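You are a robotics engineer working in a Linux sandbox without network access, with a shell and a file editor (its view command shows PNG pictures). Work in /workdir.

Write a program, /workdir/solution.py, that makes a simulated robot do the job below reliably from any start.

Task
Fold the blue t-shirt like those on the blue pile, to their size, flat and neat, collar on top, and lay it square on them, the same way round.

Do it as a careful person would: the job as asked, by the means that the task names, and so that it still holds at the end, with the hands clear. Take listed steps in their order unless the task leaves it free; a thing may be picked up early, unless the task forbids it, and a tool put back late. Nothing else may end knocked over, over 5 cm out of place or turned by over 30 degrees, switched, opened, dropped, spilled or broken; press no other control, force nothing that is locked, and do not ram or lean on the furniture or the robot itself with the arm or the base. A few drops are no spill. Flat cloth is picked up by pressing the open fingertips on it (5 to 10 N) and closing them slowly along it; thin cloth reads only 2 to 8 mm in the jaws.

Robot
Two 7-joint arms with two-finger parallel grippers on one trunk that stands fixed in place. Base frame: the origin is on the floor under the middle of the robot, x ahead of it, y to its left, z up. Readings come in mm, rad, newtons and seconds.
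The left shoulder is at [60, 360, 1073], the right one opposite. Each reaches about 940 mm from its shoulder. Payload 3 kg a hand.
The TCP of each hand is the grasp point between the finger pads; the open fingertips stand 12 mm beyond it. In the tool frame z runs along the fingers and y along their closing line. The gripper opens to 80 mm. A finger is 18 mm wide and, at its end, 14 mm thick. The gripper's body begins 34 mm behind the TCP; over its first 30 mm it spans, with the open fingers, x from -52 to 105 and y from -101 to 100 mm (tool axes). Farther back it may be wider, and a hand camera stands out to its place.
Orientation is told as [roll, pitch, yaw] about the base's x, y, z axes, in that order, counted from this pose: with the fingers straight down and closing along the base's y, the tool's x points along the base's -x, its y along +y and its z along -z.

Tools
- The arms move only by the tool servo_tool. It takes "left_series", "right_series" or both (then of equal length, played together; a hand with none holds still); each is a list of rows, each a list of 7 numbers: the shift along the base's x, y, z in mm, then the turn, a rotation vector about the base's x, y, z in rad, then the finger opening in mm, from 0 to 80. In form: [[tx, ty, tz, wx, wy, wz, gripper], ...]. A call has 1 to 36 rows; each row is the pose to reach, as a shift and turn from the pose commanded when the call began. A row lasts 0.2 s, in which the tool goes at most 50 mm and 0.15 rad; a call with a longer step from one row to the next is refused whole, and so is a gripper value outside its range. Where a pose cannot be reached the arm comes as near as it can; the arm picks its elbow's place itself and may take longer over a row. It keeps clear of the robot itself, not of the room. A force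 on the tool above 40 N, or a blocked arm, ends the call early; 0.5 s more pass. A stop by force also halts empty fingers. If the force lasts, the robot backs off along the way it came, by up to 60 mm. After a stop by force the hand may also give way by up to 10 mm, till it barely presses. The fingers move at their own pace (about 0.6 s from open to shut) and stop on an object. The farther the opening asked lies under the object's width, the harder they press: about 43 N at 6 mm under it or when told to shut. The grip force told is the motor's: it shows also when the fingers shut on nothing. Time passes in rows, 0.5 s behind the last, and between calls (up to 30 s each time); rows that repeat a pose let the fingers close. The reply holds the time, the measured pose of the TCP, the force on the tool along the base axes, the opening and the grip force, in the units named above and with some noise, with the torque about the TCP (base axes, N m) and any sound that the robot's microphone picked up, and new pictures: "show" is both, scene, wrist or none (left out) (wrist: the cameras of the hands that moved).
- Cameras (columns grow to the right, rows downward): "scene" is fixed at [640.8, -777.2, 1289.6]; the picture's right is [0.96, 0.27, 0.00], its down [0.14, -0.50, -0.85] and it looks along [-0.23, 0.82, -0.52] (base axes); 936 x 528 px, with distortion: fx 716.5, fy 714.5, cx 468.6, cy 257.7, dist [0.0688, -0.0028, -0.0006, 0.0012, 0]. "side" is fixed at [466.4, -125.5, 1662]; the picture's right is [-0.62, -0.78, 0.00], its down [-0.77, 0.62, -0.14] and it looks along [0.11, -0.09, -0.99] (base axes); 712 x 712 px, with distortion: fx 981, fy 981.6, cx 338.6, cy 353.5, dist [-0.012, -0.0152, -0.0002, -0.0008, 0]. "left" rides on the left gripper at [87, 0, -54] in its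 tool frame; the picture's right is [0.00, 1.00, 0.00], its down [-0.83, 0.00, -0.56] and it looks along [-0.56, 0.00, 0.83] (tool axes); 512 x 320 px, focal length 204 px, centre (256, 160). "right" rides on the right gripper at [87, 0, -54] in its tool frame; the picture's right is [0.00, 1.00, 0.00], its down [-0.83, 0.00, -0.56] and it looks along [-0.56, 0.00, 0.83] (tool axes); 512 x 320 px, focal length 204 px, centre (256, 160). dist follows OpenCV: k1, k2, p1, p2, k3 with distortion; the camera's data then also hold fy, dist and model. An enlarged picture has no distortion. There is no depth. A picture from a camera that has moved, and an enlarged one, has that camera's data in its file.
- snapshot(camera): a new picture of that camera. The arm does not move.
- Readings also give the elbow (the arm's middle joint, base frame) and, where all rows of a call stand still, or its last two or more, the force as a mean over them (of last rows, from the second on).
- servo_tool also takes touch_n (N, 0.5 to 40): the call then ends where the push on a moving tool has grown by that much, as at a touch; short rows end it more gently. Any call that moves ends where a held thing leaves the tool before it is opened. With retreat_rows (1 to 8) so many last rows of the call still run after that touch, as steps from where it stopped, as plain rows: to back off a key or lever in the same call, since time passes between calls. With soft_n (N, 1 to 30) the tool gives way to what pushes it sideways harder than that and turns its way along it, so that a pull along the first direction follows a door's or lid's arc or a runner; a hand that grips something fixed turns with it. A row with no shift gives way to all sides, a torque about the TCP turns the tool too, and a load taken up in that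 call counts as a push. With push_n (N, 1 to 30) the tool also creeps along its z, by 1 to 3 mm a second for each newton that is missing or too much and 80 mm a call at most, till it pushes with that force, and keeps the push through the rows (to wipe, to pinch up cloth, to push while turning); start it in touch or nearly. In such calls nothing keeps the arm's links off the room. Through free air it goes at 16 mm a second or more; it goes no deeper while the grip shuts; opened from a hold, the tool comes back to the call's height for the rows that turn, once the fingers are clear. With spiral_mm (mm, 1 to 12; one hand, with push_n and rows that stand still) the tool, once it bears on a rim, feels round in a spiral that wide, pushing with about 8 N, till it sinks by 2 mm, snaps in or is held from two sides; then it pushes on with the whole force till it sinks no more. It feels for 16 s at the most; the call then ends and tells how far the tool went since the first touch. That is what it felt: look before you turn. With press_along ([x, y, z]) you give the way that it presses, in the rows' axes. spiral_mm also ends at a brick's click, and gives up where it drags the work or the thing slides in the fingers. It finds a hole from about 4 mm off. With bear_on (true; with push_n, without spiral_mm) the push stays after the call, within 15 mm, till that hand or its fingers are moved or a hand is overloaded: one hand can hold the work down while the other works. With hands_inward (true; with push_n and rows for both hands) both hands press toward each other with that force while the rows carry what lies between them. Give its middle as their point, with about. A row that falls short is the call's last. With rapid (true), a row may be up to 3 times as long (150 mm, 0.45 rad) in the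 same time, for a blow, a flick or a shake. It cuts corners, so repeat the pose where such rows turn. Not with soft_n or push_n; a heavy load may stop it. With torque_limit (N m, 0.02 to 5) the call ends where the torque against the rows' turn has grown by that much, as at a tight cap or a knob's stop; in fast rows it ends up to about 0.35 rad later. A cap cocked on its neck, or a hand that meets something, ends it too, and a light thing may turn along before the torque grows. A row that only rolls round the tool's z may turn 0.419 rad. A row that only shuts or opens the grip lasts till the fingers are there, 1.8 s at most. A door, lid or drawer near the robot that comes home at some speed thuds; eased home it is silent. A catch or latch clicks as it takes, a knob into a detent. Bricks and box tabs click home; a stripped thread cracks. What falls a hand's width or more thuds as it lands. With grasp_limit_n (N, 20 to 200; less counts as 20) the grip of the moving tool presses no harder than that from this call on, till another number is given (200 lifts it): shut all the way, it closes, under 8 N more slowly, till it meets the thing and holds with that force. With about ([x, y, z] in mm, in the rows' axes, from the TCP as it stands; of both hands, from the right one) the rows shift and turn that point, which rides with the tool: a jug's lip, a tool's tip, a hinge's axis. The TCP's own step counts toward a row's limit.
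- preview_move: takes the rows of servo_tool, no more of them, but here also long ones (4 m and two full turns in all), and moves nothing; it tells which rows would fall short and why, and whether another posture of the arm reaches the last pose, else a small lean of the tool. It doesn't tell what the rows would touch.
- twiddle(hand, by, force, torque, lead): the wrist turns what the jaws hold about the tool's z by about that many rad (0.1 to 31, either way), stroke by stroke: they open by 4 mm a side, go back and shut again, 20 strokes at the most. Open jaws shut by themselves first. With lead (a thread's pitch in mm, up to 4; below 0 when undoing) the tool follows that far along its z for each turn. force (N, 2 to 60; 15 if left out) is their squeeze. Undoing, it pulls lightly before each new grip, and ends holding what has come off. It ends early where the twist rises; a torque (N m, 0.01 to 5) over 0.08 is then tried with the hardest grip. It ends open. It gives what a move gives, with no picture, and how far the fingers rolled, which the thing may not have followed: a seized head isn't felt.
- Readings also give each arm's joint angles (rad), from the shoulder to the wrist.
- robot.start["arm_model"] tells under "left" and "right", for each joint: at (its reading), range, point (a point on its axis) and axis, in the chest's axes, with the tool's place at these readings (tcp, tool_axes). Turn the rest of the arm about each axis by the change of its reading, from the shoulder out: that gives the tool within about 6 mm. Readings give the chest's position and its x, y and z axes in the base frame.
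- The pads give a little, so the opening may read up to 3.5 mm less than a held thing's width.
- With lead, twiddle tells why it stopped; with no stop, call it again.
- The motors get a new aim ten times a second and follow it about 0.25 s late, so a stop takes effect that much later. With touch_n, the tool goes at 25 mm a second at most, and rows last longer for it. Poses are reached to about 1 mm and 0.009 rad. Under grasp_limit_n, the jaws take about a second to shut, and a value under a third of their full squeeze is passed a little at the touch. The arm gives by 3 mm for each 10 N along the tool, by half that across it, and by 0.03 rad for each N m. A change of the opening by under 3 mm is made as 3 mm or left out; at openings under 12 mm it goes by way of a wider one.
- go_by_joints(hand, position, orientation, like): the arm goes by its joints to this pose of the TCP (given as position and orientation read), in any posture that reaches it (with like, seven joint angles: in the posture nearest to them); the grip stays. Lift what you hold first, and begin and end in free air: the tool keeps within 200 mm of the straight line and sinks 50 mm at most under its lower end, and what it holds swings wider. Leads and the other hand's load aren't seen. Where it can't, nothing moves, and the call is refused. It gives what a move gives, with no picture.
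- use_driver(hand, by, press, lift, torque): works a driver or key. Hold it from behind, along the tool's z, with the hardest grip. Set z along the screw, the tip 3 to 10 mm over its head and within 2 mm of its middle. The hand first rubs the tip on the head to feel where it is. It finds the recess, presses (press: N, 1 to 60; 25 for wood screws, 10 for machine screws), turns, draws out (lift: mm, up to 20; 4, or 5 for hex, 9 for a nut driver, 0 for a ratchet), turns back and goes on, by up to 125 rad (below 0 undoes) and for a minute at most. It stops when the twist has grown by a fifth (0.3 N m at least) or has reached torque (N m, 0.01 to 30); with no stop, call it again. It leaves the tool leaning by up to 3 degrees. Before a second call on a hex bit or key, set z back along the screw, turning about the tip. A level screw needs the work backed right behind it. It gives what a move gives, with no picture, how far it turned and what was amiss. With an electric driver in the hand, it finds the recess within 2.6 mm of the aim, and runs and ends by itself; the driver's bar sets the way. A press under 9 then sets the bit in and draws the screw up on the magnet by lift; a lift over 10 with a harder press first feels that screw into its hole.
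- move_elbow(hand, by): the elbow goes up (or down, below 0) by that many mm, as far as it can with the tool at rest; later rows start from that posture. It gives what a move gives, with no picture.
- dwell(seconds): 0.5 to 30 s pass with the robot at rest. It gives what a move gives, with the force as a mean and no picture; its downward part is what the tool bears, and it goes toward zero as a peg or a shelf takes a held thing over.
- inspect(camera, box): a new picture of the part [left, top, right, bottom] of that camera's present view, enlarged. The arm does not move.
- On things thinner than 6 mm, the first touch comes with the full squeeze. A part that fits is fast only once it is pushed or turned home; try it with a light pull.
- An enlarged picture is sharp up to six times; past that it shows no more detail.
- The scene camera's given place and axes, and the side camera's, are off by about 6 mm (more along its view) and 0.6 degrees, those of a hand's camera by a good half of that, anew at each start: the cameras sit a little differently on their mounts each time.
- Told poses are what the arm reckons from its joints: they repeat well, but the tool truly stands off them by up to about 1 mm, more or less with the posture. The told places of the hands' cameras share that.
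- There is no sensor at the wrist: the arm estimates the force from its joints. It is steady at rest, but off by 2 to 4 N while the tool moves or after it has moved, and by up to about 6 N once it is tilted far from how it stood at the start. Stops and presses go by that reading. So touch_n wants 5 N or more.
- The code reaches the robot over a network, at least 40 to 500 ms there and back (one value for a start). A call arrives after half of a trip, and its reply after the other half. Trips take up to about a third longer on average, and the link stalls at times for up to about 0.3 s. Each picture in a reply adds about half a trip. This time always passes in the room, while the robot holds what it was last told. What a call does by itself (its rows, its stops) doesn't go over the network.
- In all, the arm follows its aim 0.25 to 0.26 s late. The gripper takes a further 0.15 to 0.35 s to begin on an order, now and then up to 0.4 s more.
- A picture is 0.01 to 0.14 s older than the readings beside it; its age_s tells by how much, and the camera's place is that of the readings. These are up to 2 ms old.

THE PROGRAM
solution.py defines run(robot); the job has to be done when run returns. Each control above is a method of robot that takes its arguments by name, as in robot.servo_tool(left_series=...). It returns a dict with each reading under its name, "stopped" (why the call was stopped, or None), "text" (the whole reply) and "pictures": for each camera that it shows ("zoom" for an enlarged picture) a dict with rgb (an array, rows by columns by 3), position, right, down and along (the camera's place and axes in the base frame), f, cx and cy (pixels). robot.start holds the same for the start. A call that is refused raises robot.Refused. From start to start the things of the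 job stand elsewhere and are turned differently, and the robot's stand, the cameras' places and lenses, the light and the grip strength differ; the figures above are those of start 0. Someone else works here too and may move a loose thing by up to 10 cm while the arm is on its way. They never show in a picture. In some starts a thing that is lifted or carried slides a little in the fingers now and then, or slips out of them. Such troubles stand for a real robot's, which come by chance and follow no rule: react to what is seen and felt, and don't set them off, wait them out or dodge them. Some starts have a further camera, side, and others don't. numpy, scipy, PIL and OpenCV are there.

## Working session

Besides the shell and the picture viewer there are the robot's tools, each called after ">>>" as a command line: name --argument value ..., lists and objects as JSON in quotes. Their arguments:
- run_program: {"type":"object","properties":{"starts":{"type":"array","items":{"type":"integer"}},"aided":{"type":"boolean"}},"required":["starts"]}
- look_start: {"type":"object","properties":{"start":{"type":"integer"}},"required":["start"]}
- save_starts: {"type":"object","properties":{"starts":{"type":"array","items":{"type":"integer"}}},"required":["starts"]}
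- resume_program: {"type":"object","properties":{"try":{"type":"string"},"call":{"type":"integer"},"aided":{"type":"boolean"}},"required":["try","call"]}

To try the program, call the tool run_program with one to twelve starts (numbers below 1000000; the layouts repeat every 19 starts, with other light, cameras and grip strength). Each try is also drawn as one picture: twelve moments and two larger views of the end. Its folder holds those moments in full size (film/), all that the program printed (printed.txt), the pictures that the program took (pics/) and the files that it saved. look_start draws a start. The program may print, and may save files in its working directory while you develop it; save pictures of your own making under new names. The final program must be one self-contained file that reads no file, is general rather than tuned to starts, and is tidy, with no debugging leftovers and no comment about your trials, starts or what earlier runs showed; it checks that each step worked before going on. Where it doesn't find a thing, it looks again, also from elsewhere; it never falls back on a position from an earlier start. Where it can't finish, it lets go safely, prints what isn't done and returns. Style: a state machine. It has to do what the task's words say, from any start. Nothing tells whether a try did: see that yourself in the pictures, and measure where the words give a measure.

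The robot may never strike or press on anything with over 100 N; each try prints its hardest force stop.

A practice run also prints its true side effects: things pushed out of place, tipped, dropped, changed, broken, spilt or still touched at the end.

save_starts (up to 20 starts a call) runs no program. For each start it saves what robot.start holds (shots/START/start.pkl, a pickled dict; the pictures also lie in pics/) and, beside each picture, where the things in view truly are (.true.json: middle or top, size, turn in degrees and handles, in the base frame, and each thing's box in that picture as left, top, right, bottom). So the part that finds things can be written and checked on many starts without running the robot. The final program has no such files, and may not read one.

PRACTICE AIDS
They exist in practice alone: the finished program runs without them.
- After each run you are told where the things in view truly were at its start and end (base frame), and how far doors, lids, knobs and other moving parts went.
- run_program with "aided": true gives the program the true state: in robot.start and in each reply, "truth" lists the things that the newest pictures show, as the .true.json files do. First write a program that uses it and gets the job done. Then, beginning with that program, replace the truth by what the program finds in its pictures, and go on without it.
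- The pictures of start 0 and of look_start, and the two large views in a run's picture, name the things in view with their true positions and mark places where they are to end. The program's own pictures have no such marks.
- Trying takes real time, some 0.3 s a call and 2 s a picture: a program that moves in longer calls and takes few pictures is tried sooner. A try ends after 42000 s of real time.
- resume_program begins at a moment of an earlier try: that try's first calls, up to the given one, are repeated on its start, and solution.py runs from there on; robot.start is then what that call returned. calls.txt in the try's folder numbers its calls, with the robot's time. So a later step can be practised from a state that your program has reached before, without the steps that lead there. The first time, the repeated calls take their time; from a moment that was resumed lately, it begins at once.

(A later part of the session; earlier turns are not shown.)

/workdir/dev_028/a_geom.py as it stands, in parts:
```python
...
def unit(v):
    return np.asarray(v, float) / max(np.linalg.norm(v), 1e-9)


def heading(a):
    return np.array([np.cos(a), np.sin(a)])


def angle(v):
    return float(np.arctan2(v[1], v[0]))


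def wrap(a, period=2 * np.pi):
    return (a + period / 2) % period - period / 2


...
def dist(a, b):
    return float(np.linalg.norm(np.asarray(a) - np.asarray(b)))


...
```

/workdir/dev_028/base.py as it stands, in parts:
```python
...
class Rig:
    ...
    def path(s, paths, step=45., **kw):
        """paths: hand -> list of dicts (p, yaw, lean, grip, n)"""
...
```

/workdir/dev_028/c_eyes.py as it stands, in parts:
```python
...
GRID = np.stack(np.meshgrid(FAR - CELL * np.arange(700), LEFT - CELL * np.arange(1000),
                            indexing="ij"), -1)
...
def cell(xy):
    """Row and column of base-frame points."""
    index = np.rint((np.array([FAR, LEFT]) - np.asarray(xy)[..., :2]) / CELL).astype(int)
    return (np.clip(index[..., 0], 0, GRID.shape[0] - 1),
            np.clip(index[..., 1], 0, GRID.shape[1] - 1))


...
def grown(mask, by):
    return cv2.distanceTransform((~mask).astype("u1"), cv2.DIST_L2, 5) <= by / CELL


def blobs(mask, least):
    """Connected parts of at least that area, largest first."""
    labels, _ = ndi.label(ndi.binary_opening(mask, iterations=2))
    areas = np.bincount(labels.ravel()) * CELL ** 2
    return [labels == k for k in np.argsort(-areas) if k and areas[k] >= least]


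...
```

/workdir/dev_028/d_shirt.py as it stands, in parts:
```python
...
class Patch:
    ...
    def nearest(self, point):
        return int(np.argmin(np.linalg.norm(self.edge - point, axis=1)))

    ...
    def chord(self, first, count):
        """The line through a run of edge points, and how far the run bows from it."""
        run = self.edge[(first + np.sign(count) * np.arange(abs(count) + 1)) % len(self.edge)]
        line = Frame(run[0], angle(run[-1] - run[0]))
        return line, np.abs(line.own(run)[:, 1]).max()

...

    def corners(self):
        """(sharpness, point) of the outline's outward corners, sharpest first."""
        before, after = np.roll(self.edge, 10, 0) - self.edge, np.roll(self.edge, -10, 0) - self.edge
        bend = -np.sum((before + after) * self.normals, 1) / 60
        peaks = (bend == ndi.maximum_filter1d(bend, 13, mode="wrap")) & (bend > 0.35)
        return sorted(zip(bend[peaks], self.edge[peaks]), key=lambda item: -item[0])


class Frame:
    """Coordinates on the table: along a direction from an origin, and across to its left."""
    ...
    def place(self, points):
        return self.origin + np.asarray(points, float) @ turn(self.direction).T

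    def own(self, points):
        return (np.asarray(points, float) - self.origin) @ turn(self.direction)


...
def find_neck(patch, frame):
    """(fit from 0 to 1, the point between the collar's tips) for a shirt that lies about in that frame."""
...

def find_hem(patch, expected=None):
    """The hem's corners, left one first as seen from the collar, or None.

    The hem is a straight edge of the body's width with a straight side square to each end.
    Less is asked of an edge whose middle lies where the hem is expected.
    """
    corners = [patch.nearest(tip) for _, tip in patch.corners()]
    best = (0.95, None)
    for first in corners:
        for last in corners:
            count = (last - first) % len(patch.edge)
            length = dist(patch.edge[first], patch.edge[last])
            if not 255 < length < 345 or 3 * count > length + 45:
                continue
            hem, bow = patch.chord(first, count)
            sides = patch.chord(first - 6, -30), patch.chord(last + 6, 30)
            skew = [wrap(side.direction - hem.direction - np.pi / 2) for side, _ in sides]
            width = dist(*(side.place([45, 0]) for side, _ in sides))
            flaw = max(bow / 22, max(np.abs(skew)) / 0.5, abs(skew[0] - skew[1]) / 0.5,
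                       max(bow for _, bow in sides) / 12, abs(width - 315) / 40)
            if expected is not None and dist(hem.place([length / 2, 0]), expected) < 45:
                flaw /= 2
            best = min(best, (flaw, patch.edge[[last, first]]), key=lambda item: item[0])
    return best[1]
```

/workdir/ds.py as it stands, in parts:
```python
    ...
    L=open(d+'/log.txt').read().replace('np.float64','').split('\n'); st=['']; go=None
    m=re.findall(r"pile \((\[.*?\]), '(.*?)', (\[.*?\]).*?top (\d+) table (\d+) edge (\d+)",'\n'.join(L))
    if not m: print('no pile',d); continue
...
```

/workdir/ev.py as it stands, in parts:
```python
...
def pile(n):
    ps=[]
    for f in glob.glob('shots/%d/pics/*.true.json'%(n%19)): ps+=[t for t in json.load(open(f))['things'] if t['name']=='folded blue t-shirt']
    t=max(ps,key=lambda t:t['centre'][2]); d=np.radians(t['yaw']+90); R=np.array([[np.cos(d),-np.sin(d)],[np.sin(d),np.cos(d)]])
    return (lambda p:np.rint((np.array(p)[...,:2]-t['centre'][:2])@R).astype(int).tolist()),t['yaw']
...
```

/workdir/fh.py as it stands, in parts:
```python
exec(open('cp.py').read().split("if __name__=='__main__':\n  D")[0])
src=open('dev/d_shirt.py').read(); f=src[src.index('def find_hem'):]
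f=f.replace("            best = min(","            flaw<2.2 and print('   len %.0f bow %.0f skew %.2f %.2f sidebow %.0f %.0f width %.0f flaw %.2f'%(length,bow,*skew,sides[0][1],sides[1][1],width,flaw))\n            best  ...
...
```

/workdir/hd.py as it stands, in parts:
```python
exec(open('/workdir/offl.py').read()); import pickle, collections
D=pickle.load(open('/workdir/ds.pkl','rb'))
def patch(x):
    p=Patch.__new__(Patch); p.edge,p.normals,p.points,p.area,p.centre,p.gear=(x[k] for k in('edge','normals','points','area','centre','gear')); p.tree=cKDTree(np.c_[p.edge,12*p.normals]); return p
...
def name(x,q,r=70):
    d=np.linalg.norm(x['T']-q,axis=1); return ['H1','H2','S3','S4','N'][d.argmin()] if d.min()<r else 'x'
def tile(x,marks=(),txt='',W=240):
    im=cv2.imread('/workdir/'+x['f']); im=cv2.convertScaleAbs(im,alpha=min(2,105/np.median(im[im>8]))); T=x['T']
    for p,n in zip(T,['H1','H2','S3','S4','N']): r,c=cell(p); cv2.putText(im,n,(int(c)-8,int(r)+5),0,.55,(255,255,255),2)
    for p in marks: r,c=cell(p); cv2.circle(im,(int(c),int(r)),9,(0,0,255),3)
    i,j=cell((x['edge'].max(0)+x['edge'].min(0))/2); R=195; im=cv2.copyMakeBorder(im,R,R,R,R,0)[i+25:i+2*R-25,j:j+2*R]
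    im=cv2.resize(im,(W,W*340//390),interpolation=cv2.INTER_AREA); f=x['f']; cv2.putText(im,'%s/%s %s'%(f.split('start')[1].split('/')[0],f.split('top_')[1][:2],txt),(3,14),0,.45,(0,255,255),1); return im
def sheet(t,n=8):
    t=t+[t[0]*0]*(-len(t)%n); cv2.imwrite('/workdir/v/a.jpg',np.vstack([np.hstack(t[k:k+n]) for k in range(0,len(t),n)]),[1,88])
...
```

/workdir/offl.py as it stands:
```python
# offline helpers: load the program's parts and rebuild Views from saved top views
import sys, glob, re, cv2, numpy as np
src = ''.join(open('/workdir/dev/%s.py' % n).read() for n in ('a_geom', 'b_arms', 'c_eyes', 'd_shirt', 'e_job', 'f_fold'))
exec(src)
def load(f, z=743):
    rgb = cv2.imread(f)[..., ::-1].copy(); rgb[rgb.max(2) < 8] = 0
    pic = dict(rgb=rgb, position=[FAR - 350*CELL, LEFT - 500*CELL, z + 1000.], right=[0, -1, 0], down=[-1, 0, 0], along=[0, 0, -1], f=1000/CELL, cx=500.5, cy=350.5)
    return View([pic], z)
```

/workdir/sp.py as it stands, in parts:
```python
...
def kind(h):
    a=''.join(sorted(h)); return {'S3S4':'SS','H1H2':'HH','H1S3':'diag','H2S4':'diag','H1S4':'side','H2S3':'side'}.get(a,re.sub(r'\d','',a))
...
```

View /workdir/v/a.jpg

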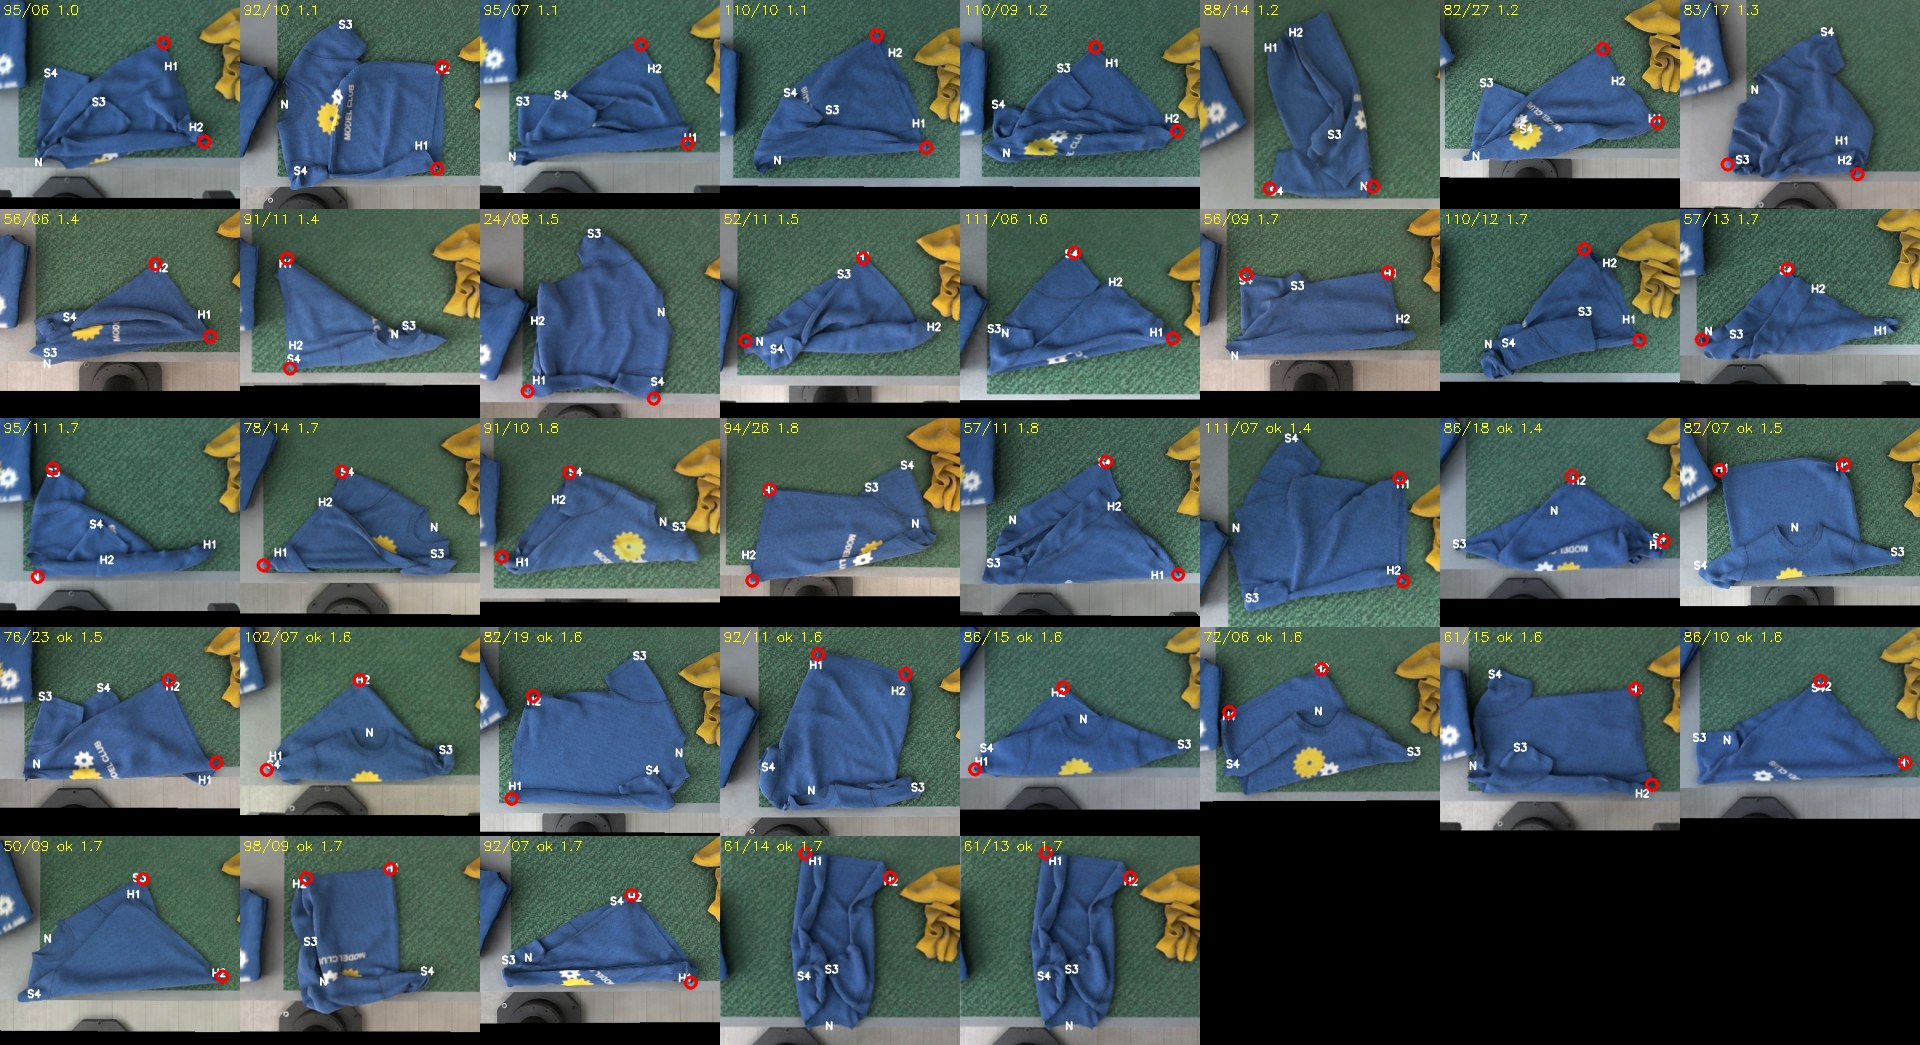

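```bash
cd /workdir && sed -n '/flat True/,/begin_anew/p' runs/028_start99/log.txt | cut -c1-210; for s in 101 102 107 109; do echo == $s; sed -n '/fold_in_half/,/check/p' runs/028_start$s/log.txt | grep -E "pinch|let go"| cut -c1-210; done; echo; sed -n '/hang_by_hem/,/fold_sides/p' runs/028_start104/log.txt | grep -E "^\[|flat"| cut -c1-150; ls runs/028_start107 runs/028_start107/film | tr '\n' ' '
```

```text
   flat True fit 0.75 ([403, -224], np.float64(0.17))
[4617/310 #101] fold_sides
   P slant 25
   pinch {'r': ([754, -19, 754], 2.2, [0.2, 0.0, 0.0], -0.4)}
   let go {'r': ([772, -124, 764], 2.2)}
   pinch {'r': ([799, -301, 754], 5.9, [0.2, 0.0, 0.0], -0.4)}
   let go {'r': ([782, -201, 764], 5.9)}
   look 10 area 104 gear None ([[820, -134, 763], [810, -185, 762], [532, -343, 765], [514, 25, 746], [428, -223, 742]], 0.71, 773.0)
[5072/356 #117] fold_sides
   move_elbow right [-0.3 -0.4 -0.2  2.2 -0.1  1.3 -2.4]
   pinch {'l': ([521, 10, 758], 0.0, [-3.8, 0.3, -0.2], -0.0)}
   let go {'l': ([521, 10, 758], 0.0)}
   pinch {'r': ([562, -341, 757], 5.5, [0.2, 0.2, 0.0], 0.1)}
   let go {'r': ([520, -236, 764], 3.7)}
   look 11 area 94 gear None ([[820, -135, 763], [811, -180, 755], [492, -242, 759], [515, 26, 741], [431, -223, 742]], 0.64, 786.0)
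[5516/406 #133] fold_sides
   move_elbow right [-0.1 -0.4 -0.4  2.2 -0.1  1.3 -2.3]
   pinch {'l': ([521, 10, 758], 0.0, [-3.8, 0.3, -0.2], -0.1)}
   let go {'l': ([521, 10, 758], 0.0)}
   look 12 area 94 gear None ([[820, -135, 763], [811, -180, 755], [492, -241, 759], [516, 29, 741], [432, -221, 742]], 0.65, 786.0)
[5661/429 #143] fold_sides
   pinch {'l': ([528, 12, 758], 3.0, [-3.8, 0.3, -0.2], -0.1)}
   let go {'l': ([542, -231, 765], 3.0)}
   look 13 area 71 gear None ([[820, -136, 763], [811, -180, 755], [491, -239, 758], [532, -207, 770], [428, -220, 742]], 0.5, 786.0)
[5938/458 #153] fold_sides
[5938/458 #153] fold_in_half
   oblong L 438 W 177 out 4 fill 0.92 [415, -232] 0.20 87/-92 86/-83 85/-86 81/-91 91/-90 93/-87 89/-87 gear False
   pinch {'l': ([446, -155, 758], 5.2, [-1.4, 0.0, -0.2], 0.4), 'r': ([473, -294, 758], 2.2, [1.8, -0.0, 0.2], 0.0)}
   let go {'l': ([759, -89, 777], 2.2), 'r': ([788, -232, 777], 2.2)}
[6424/491 #160] take_packet
   pile ([592, 160], '-80.2', [180, 216], '0.93') top 781 table 739 edge 388
   look 15 area 36 gear [669, -158] ([[769, -170, 753], [751, -226, 747], [750, -174, 748], [664, -170, 752], [752, -153, 774]], 0.25, 800.0)
   oblong L 212 W 191 out 17 fill 0.90 [592, -186] -0.00 95/-95 95/-96 95/-95 94/-95 95/-93 109/-95 106/-66 gear [77, 29]
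[6435/501 #168] begin_anew
== 101
   pinch {'l': ([456, -12, 758], 4.3, [-1.6, 0.0, -0.2], 0.3), 'r': ([458, -151, 757], 6.8, [1.6, -0.0, 0.2], 0.3)}
   let go {'l': ([809, -5, 777], 4.3), 'r': ([810, -149, 777], 3.2)}
   pinch {'l': ([639, -9, 761], 7.6, [-1.5, 0.0, -0.2], 0.5), 'r': ([647, -151, 760], 8.6, [1.6, -0.0, 0.2], 0.2)}
   let go {'l': ([446, 282, 808], 50.4), 'r': ([510, 152, 808], 50.0)}
== 102
   pinch {'l': ([440, -99, 757], 2.3, [-1.6, -0.0, -0.2], 0.3), 'r': ([436, -240, 757], 6.2, [1.5, 0.0, 0.2], -0.2)}
   let go {'l': ([747, -105, 778], 2.2), 'r': ([743, -249, 778], 3.8)}
   pinch {'l': ([579, -92, 761], 7.0, [-1.6, -0.0, -0.2], 0.4), 'r': ([569, -244, 761], 7.5, [1.5, 0.0, 0.2], 0.2)}
   let go {'l': ([573, 166, 810], 50.4), 'r': ([605, 15, 810], 50.1)}
== 107
   pinch {'l': ([539, -62, 757], 2.6, [-1.5, 0.0, -0.2], 0.2), 'r': ([548, -213, 758], 2.2, [1.6, -0.0, 0.2], 0.1)}
   let go {'l': ([806, -43, 794], 2.6), 'r': ([816, -196, 778], 2.2)}
   pinch {'l': ([653, -52, 761], 7.1, [-1.6, -0.0, -0.2], 0.4), 'r': ([642, -197, 761], 6.8, [1.5, 0.0, 0.2], 0.1)}
   let go {'l': ([618, 182, 809], 49.6), 'r': ([670, 44, 809], 50.3)}
== 109
   pinch {'l': ([418, 65, 758], 2.0, [-1.7, -0.0, -0.2], 0.3), 'r': ([404, -74, 757], 3.6, [1.5, 0.0, 0.2], 0.4)}
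   let go {'l': ([785, 31, 777], 2.0), 'r': ([772, -112, 777], 3.6)}
   pinch {'l': ([610, 53, 762], 7.0, [-1.6, -0.0, -0.2], 0.3), 'r': ([608, -105, 760], 7.3, [1.6, 0.0, 0.2], 0.3)}
   let go {'l': ([292, 415, 811], 49.5), 'r': ([271, 256, 811], 50.0)}

[2876/201 #70] hang_by_hem
[3262/230 #78] lay_sideways
[3459/242 #81] assess
[3511/250 #86] hang_by_hem
[3927/279 #95] lay_away
[3984/283 #96] assess
   flat False fit 0.68 None
[4037/290 #101] hang_by_hem
[4430/319 #110] lay_away
[4488/322 #111] assess
   flat False fit 0.64 None
[4531/328 #116] spread
[4959/358 #124] assess
[5012/366 #129] spread
[5546/396 #137] assess
   flat False fit 0.10 None
[5600/402 #142] hang_by_hem
[5987/432 #151] lay_away
[6038/435 #152] assess
   flat True fit 0.85 ([362, -21], np.float64(0.03))
[6137/446 #157] fold_sides
runs/028_start107: calls.txt film film.png hang_141_left.jpg hang_142_right.jpg log.txt pics printed.txt shot_end149.jpg solution.py top_01_start.jpg top_02_start.jpg top_03_start.jpg top_04_draw_out.jpg top_05_draw_out.jpg top_06_spread.jpg top_07_spread.jpg top_08_hang_by_hem.jpg top_09_fold_sides.jpg top_10_fold_sides.jpg top_11_fold_in_half.jpg top_12_fold_in_half.jpg top_13_take_packet.jpg top_14_clear_pile.jpg top_15_draw_out.jpg  runs/028_start107/film: 00_0s.png 01_33s.png 02_56s.png 03_93s.png 04_118s.png 05_153s.png 06_186s.png 07_238s.png 08_280s.png 09_348s.png 10_397s.png 11_477s.png 
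```

```bash
cd /workdir && python3 - <<'E'
import cv2,glob,numpy as np
rows=[]
for s in (101,102,107,109):
    d='runs/028_start%d/'%s; r=[cv2.resize(cv2.imread(f),(512,220)) for f in sorted(glob.glob(d+'hang_*'))[:2]]
    r=cv2.resize(np.vstack(r),(512,440)); f=glob.glob(d+'shot_end*')
    im=cv2.resize(cv2.imread(f[0]),(780,440)) if f else np.zeros((440,780,3),'u1')
    rows.append(np.hstack([r,im]))
cv2.imwrite('v/a.jpg',np.vstack(rows))
E
```

```text
(no output)
```

View /workdir/v/a.jpg

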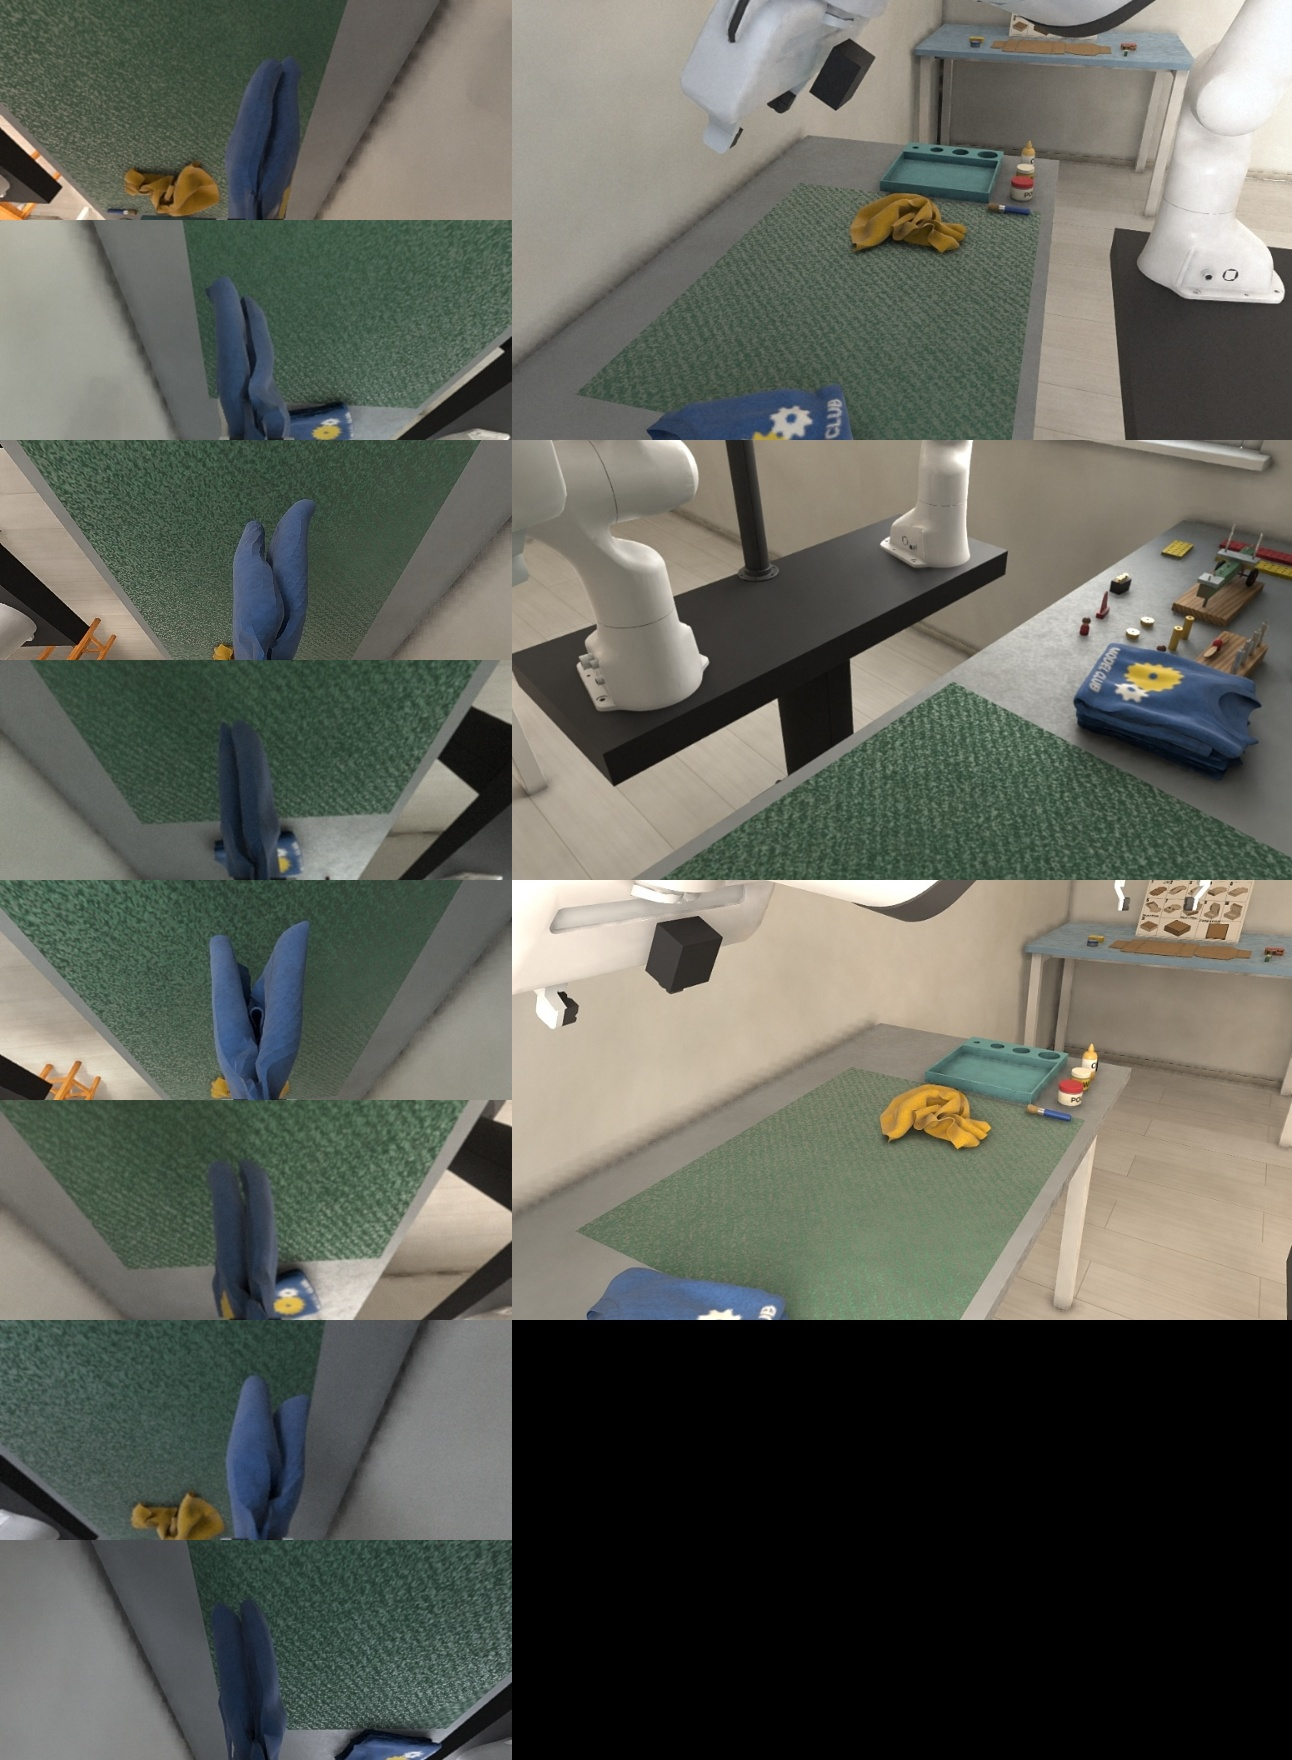

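```bash
cd /workdir && cat > /tmp/s7.py <<'E'
import sys; sys.path.insert(0,'/workdir')
from hd import *
t=[]
for x in D:
    if x['prev']=='lay_away':
        h=find_hem(x['p']); fit=0
        if h is not None:
            d=angle(h[0]-h[1])-np.pi/2; fit=find_neck(x['p'],Frame(h.mean(0)-427*heading(d),d))[0]
        t.append((fit,tile(x,(),'%.2f %s'%(fit,x['next'][:6]))))
sheet([a for _,a in sorted(t,key=lambda a:a[0])])
E
python3 /tmp/s7.py
```

```text
(no output)
```

View /workdir/v/a.jpg

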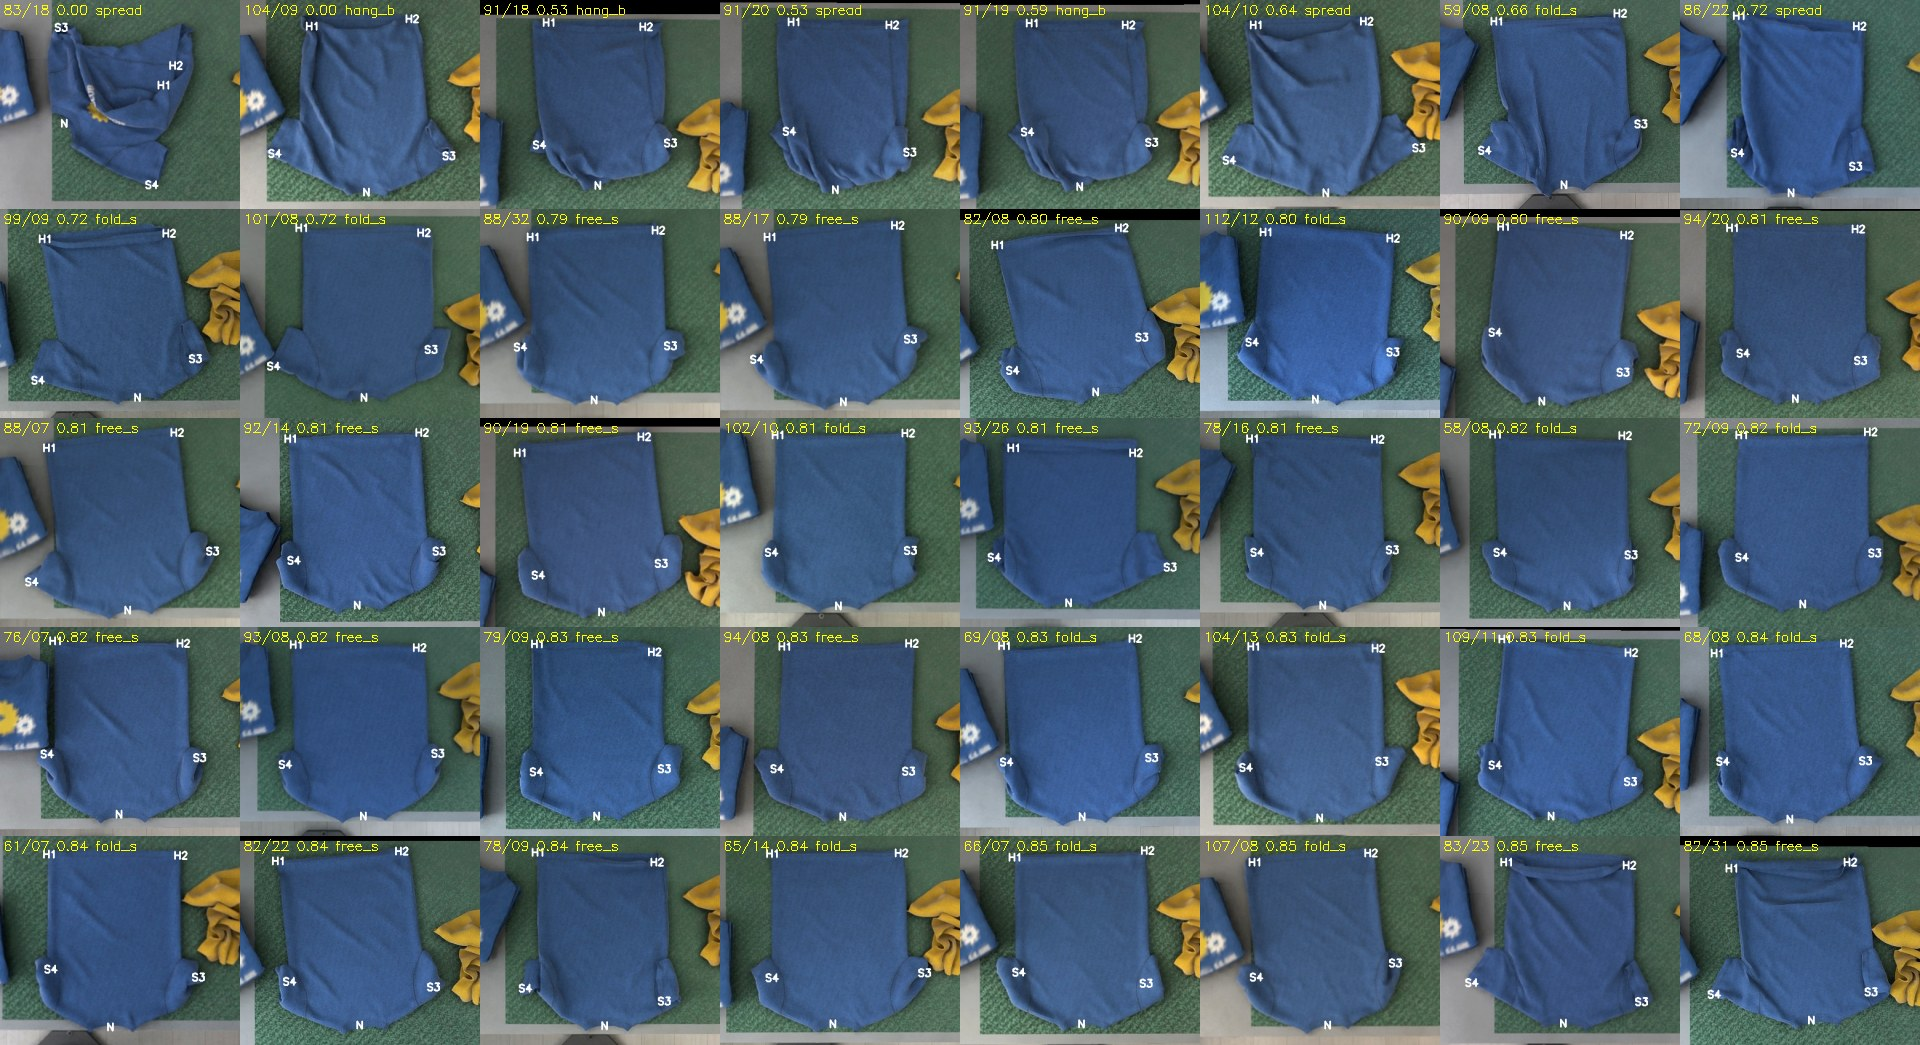

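```bash
cd /workdir && cat > /tmp/e1.py <<'E'
import sys; sys.path.insert(0,'/workdir')
from ed import sub
s=open('dev/d_shirt.py').read()
i=s.index('def find_hem')
s=s[:i]+'''def find_hem(patch, expected=None):
    """The hem's corners, left one first as seen from the collar, or None.

    The hem is a straight edge of the body's width, far from the print, with a straight side
    square to one end at least. Less is asked of an edge that lies where the hem is expected.
    """
    corners = [patch.nearest(tip) for _, tip in patch.corners(0.27)]
    best = (1.45, None)
    for first in corners:
        for last in corners:
            count = (last - first) % len(patch.edge)
            length = dist(patch.edge[first], patch.edge[last])
            if not 215 < length < 350 or 3 * count > length + 60:
                continue
            hem = patch.chord(first, count)[0]
            if patch.gear is not None and hem.own(patch.gear)[1] < 165:
                continue
            sides = [(way, *patch.chord(end - 6 * way, -30 * way)) for end, way in ((first, 1), (last, -1))]
            square, other = sorted(((way * wrap(side.direction - hem.direction - np.pi / 2), bow)
                                    for way, side, bow in sides), key=lambda side: abs(side[0]))
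            flaw = np.linalg.norm([max((300 - length) / 75, (length - 300) / 45),
                                   patch.chord(first + 7, count - 14)[1] / 22, hem.own(patch.edge)[:, 1].min() / 45,
                                   square[0] / 0.3, square[1] / 12, (other[0] + 0.15) / 0.6, other[1] / 25,
                                   (hem.own(patch.centre)[0] - length / 2) / 110])
            if expected is not None and dist(hem.place([length / 2, 0]), expected) < 45:
                flaw /= 2
            best = min(best, (flaw, patch.edge[[last, first]]), key=lambda item: item[0])
    return best[1]
'''
s=s.replace('def corners(self):','def corners(self, least=0.35):').replace('(bend > 0.35)','(bend > least)')
open('dev/d_shirt.py','w').write(s)
E
python3 /tmp/e1.py; cat > /tmp/s8.py <<'E'
import sys; sys.path.insert(0,'/workdir')
from hd import *
import sp
C=collections.defaultdict(list); N=collections.Counter()
for x in D:
    h=find_hem(x['p']); k=x['prev']
    if k=='spread' and x['go'] and len(x['go'])==2: k=sp.kind([name(x,np.array(x['go'][a][0][:2]),75) for a in 'lr'])
    N[k]+=1
    if h is None: continue
    H=x['T'][:2]
    if dist(h[0],H[0])>dist(h[0],H[1]): H=H[::-1]
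    u=unit(h[1]-h[0]); a,b=(H[0]-h[0])@u,(h[1]-H[1])@u
    d=angle(h[0]-h[1])-np.pi/2
    if k in('lay_away',): C[k].append('%.2f:%d/%d'%(find_neck(x['p'],Frame(h.mean(0)-427*heading(d),d))[0],a,b))
    else: C[k].append('%d/%d'%((a,b) if h[0][0]>h[1][0] else (b,a)))
for k,v in C.items(): print(k,len(v),'of',N[k],' '.join(sorted(v)))
print(N)
E
python3 /tmp/s8.py
```

```text
lay_face_down 3 of 4 0/3 1/16 12/9
take_far_corner 2 of 9 -2/-1 37/9
SS 62 of 64 -1/-2 -1/12 -1/8 -2/7 -3/0 -3/0 -4/1 -4/1 -5/-1 -5/-2 -5/1 -5/9 -7/10 -7/19 -7/5 -7/6 -8/8 0/-2 0/-3 0/-3 0/-3 0/2 0/6 1/-1 1/1 1/7 10/-2 10/13 11/-6 12/-5 14/-4 15/0 2/-10 2/-3 2/-8 2/0 2/0 2/1 20/32 3/-3 3/0 3/25 4/1 4/2 4/22 4/3 4/4 5/-2 5/-6 5/10 5/25 6/-10 6/-2 6/-3 6/-4 6/-8 6/8 7/1 8/-4 8/0 8/13 9/28
lay_by_hem 25 of 25 -2/-4 -2/0 -2/16 -2/6 -3/-1 -4/-2 -4/-6 -7/-4 -8/3 1/2 1/9 10/32 11/-1 12/-6 17/6 2/0 21/16 3/10 30/19 4/3 4/6 7/12 7/5 8/0 8/1
HN 26 of 57 -2/7 -3/0 -3/6 -4/18 0/14 0/3 1/1 1/4 10/16 14/4 22/23 23/2 24/2 25/19 27/0 3/33 3/7 49/4 5/35 55/33 55/62 59/41 66/11 7/30 7/43 82/13
Hx 4 of 6 1/16 11/31 4/6 8/33
side 9 of 13 -1/39 -3/40 0/0 11/15 15/26 20/36 5/27 7/53 9/5
lay_sideways 15 of 17 -9/7 0/5 10/0 13/0 13/12 15/2 17/5 20/9 23/-2 24/3 26/-6 3/5 42/29 5/3 7/1
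diag 4 of 73 13/52 15/26 16/12 9/19
lay_away 39 of 40 0.53:31/41 0.53:31/43 0.59:29/41 0.64:18/6 0.66:3/5 0.68:21/10 0.72:-8/21 0.72:3/10 0.72:3/2 0.79:0/0 0.79:1/0 0.80:-2/7 0.80:0/13 0.80:4/1 0.81:-1/-3 0.81:-3/-5 0.81:-4/7 0.81:-9/8 0.81:0/8 0.81:17/8 0.81:3/1 0.82:-4/0 0.82:-4/4 0.82:-5/0 0.82:0/-5 0.83:-3/3 0.83:-3/5 0.83:-4/-4 0.83:4/20 0.83:4/4 0.84:-1/14 0.84:-10/4 0.84:-4/0 0.84:-4/11 0.84:-7/4 0.85:-3/13 0.85:-5/-2 0.85:0/6 0.85:11/10
NS 3 of 6 -8/7 11/12 3/4
hang_by_hem 2 of 2 0/-4 43/29
Sx 3 of 9 1/18 13/54 269/37
begin_anew 3 of 9 -48/195 21/1 251/58
recover 1 of 3 187/4
Counter({'diag': 73, 'SS': 64, 'HN': 57, 'lay_away': 40, 'lay_by_hem': 25, 'lay_sideways': 17, 'side': 13, 'take_far_corner': 9, 'Sx': 9, 'begin_anew': 9, 'fold_in_half': 7, 'Hx': 6, 'NS': 6, 'lay_face_down': 4, 'recover': 3, 'Nx': 2, 'hang_by_hem': 2, 'draw_out': 1})
```

```bash
cd /workdir && ls runs/028_start109/film runs/028_start109/pics | tail -30; tail -12 runs/028_start109/log.txt | cut -c1-260; python3 -c "
import cv2
im=cv2.imread('runs/028_start109/film.png'); print(im.shape); h=im.shape[0]; cv2.imwrite('v/a.jpg',im[int(h*0.55):])"
```

```text
150_zoom.json
150_zoom.png
167_right.json
167_right.png
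168_zoom.json
168_zoom.png
169_zoom.json
169_zoom.png
186_right.json
186_right.png
187_zoom.json
187_zoom.png
188_zoom.json
188_zoom.png
198_left.json
198_left.png
199_zoom.json
199_zoom.png
200_zoom.json
200_zoom.png
202_left.json
202_left.png
203_zoom.json
203_zoom.png
204_zoom.json
204_zoom.png
212_left.json
212_left.png
213_right.json
213_right.png
   oblong L 441 W 189 out 13 fill 0.95 [379, -9] -0.10 90/-79 92/-90 94/-94 95/-98 92/-96 105/-91 108/-87 gear False
   pinch {'l': ([418, 65, 758], 2.0, [-1.7, -0.0, -0.2], 0.3), 'r': ([404, -74, 757], 3.6, [1.5, 0.0, 0.2], 0.4)}
   let go {'l': ([785, 31, 777], 2.0), 'r': ([772, -112, 777], 3.6)}
[7138/475 #159] take_packet
   pile ([388, 324], '-98.6', [178, 215], '0.93') top 781 table 739 edge 238
   look 15 area 40 gear [678, -9] ([[781, 23, 750], [771, -53, 750], [709, -63, 755], [660, 7, 745], [807, -22, 744]], 0.28, 780.0)
   oblong L 221 W 199 out 4 fill 0.93 [592, -21] -0.02 100/-102 102/-100 101/-99 100/-97 100/-95 97/-96 67/-96 gear [86, 13]
   pinch {'l': ([610, 53, 762], 7.0, [-1.6, -0.0, -0.2], 0.3), 'r': ([608, -105, 760], 7.3, [1.6, 0.0, 0.2], 0.3)}
[7427/502 #172] lay_on_pile
   SIDES [100, 104]
   let go {'l': ([292, 415, 811], 49.5), 'r': ([271, 256, 811], 50.0)}
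   truth [[475, 382, 790], [466, 291, 791], [403, 285, 794], [396, 370, 786], [485, 338, 784]] {'centre': [380.0, 331.0, 795.0], 'corners': [[279.0, 238.0, 791.0], [479.0, 231.0, 791.0], [485.0, 423.0, 803.0], [289.0, 425.0, 794.0]], 'top_z': 815.0, 'lies_open
(1000, 1280, 3)
```

View /workdir/v/a.jpg

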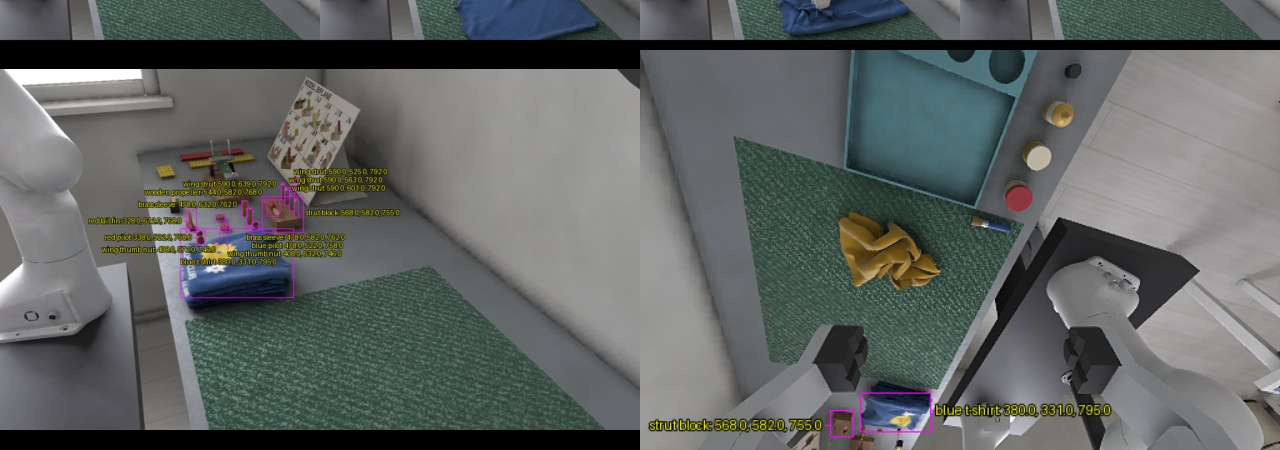

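```bash
cd /workdir && cat > /tmp/s9.py <<'E'
import sys; sys.path.insert(0,'/workdir')
exec(open('/workdir/offl.py').read()); import ev
def pair(v,near):
    ys=[GRID[b].mean(0) for b in blobs(v.yellow,900)]; g=min(ys,key=lambda y:dist(y,near))
    r=np.linalg.norm(GRID-g,axis=2); cloth=v.blue&(r<100)
    white=~v.blue&~grown(v.yellow,3)&(v.light>1.9*np.median(v.light[cloth]))&(r<85)
    w=ndi.binary_fill_holes(white); core=cv2.GaussianBlur(w.astype('f4'),(0,0),9); k=np.unravel_index(core.argmax(),core.shape)
    c=GRID[w&(np.linalg.norm(GRID-GRID[k],axis=2)<25)].mean(0)
    return g,c,core.max()
t=[]
def tile(v,g,c,neck,txt):
    im=cv2.convertScaleAbs(v.rgb[...,::-1].copy(),alpha=1.2)
    for p,col in ((g,(0,0,255)),(c,(0,0,255)),(neck,(0,255,0)),(g+148*heading(angle(c-g)+1.80),(255,0,255))): r,cc=cell(p); cv2.circle(im,(int(cc),int(r)),3,col,-1)
    i,j=cell(g+[30,-10]); im=cv2.copyMakeBorder(im,110,110,110,110,0)[i:i+220,j:j+220].copy(); cv2.putText(im,txt,(2,12),0,.4,(0,255,255),1); t.append(im)
for d in sorted(glob.glob('runs/02[15678]_*')):
    L=open(d+'/log.txt').read().replace('np.float64',''); n=int(d.split('start')[1]); own,yaw=ev.pile(n); pm=np.array(eval(re.findall(r'pile \((\[.*?\])',L)[-1]))
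    fs=sorted(glob.glob(d+'/top_*'))
    if '021' in d or '027' in d or '028' in d:
        v=load(fs[1]); g,c,q=pair(v,pm); out='pile %.1f %.0f q%.2f'%(np.degrees(angle(c-g))-yaw-90,dist(g,c),q)
    else: out=''
    for m in re.finditer(r'look (\d+) area \d+ gear (\[.*?\]) \((\[\[.*\]\]).*\n   oblong L (2\d\d) .*?\] (\S+) ',L):
        k=int(m[1]); v=load(glob.glob(d+'/top_%02d*'%k)[0]); g,c,q=pair(v,eval(m[2])); neck=np.array(eval(m[3])[4][:2]); a=angle(c-g)
        out+='\n    packet %d skew %.1f neck %.0f %.2f q%.2f'%(k,np.degrees(a-float(m[5]))+110,dist(g,neck),wrap(angle(neck-g)-a),q); tile(v,g,c,neck,'%d/%d'%(n,k))
        rest=L[m.end():]; e=re.search(r'truth (\[\[.*?\]\]) \{.*\n +CHECK',rest); nx=rest.find('   look')
        f=glob.glob(d+'/top_%02d*'%(k+1))
        if e and f and (nx<0 or nx>e.start()):
            v=load(f[0]); g,c,q=pair(v,pm); neck=np.array(eval(e[1])[4][:2]); a=angle(c-g)
            out+='  -> stack skew %.1f neck %.0f %.2f true %s pred %s'%(np.degrees(a)-yaw-90+110,dist(g,neck),wrap(angle(neck-g)-a),own(neck),own(g+148*heading(a+1.8))); tile(v,g,c,neck,'%d stack'%n)
    print(d[5:],out)
t+=[t[0]*0]*(-len(t)%8); cv2.imwrite('v/a.jpg',np.vstack([np.hstack(t[k:k+8]) for k in range(0,len(t),8)]))
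E
python3 /tmp/s9.py
```

```text
021_start57 pile -110.1 59 q0.71
021_start58 pile -109.7 59 q0.69
    packet 12 skew 8.6 neck 133 1.80 q0.63
021_start59 pile -110.1 58 q0.67
    packet 12 skew -9.6 neck 117 1.70 q0.67
021_start61 pile -109.7 58 q0.69
021_start64 pile -110.3 59 q0.69
021_start65 pile -110.6 59 q0.72
021_start66 pile -110.3 58 q0.69
    packet 11 skew 3.5 neck 125 1.69 q0.69
021_start68 pile -110.4 59 q0.70
    packet 12 skew 3.5 neck 133 1.95 q0.63  -> stack skew 2.8 neck 129 1.78 true [89, 36] pred [108, 38]
021_start69 pile -111.0 59 q0.72
    packet 12 skew -3.0 neck 137 1.71 q0.71  -> stack skew -1.8 neck 128 1.74 true [84, -18] pred [105, -14]
021_start72 pile -109.3 58 q0.68
    packet 15 skew 8.1 neck 134 1.72 q0.41
021_start73 pile -110.4 58 q0.67
021_start74 pile -110.5 59 q0.70
025_start66 
    packet 8 skew 1.2 neck 127 1.84 q0.66  -> stack skew 3.0 neck 119 1.72 true [68, 2] pred [98, 10]
026_start66 
    packet 9 skew 1.9 neck 129 1.79 q0.62  -> stack skew 1.5 neck 128 1.77 true [103, -3] pred [123, 0]
027_start76 pile -110.6 58 q0.70
    packet 13 skew -1.7 neck 131 1.85 q0.61  -> stack skew -3.5 neck 136 1.83 true [109, 10] pred [121, 4]
    packet 16 skew -4.7 neck 134 1.83 q0.67
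027_start78 pile -110.5 58 q0.69
    packet 21 skew 6.1 neck 114 1.95 q0.50  -> stack skew 7.5 neck 110 1.79 true [106, 32] pred [144, 34]
    packet 24 skew 2.4 neck 128 1.81 q0.63
027_start79 pile -110.9 60 q0.71
    packet 14 skew -1.1 neck 129 1.68 q0.69  -> stack skew -0.9 neck 133 1.70 true [111, 8] pred [128, 19]
027_start82 pile -110.4 59 q0.71
    packet 14 skew 12.1 neck 117 1.46 q0.56
027_start83 pile -110.8 58 q0.68
027_start86 pile -110.0 58 q0.69
027_start88 pile -110.6 59 q0.72
    packet 22 skew 2.5 neck 126 1.76 q0.67  -> stack skew 6.0 neck 119 1.75 true [92, 22] pred [121, 28]
    packet 25 skew 4.2 neck 126 1.78 q0.68
027_start90 pile -110.3 59 q0.72
    packet 23 skew 3.8 neck 123 1.84 q0.71  -> stack skew 8.5 neck 131 1.82 true [93, 32] pred [111, 31]
027_start91 pile -110.3 59 q0.72
027_start92 pile -110.6 58 q0.69
027_start93 pile -110.3 58 q0.69
    packet 13 skew 0.3 neck 119 1.81 q0.66
027_start94 pile -110.0 58 q0.71
028_start101 pile -110.4 59 q0.68
    packet 12 skew -9.8 neck 113 1.81 q0.70  -> stack skew -13.2 neck 126 1.87 true [97, -26] pred [115, -42]
028_start102 pile -110.7 59 q0.70
    packet 14 skew 1.1 neck 132 1.85 q0.64  -> stack skew -4.4 neck 134 1.86 true [100, 0] pred [112, -11]
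028_start104 pile -110.5 58 q0.69
028_start107 pile -110.8 58 q0.69
    packet 12 skew -1.8 neck 120 1.90 q0.66  -> stack skew -1.4 neck 118 1.81 true [78, 2] pred [108, -3]
028_start109 pile -110.2 58 q0.70
    packet 15 skew -2.6 neck 129 1.88 q0.61
028_start110 pile -110.0 57 q0.68
028_start111 pile -110.8 59 q0.72
028_start112 pile -110.7 60 q0.73
028_start95 pile -109.9 58 q0.70
028_start96 pile -109.9 59 q0.69
028_start98 pile -110.4 59 q0.69
028_start99 pile -109.5 58 q0.69
    packet 15 skew 10.0 neck 83 1.80 q0.40
```

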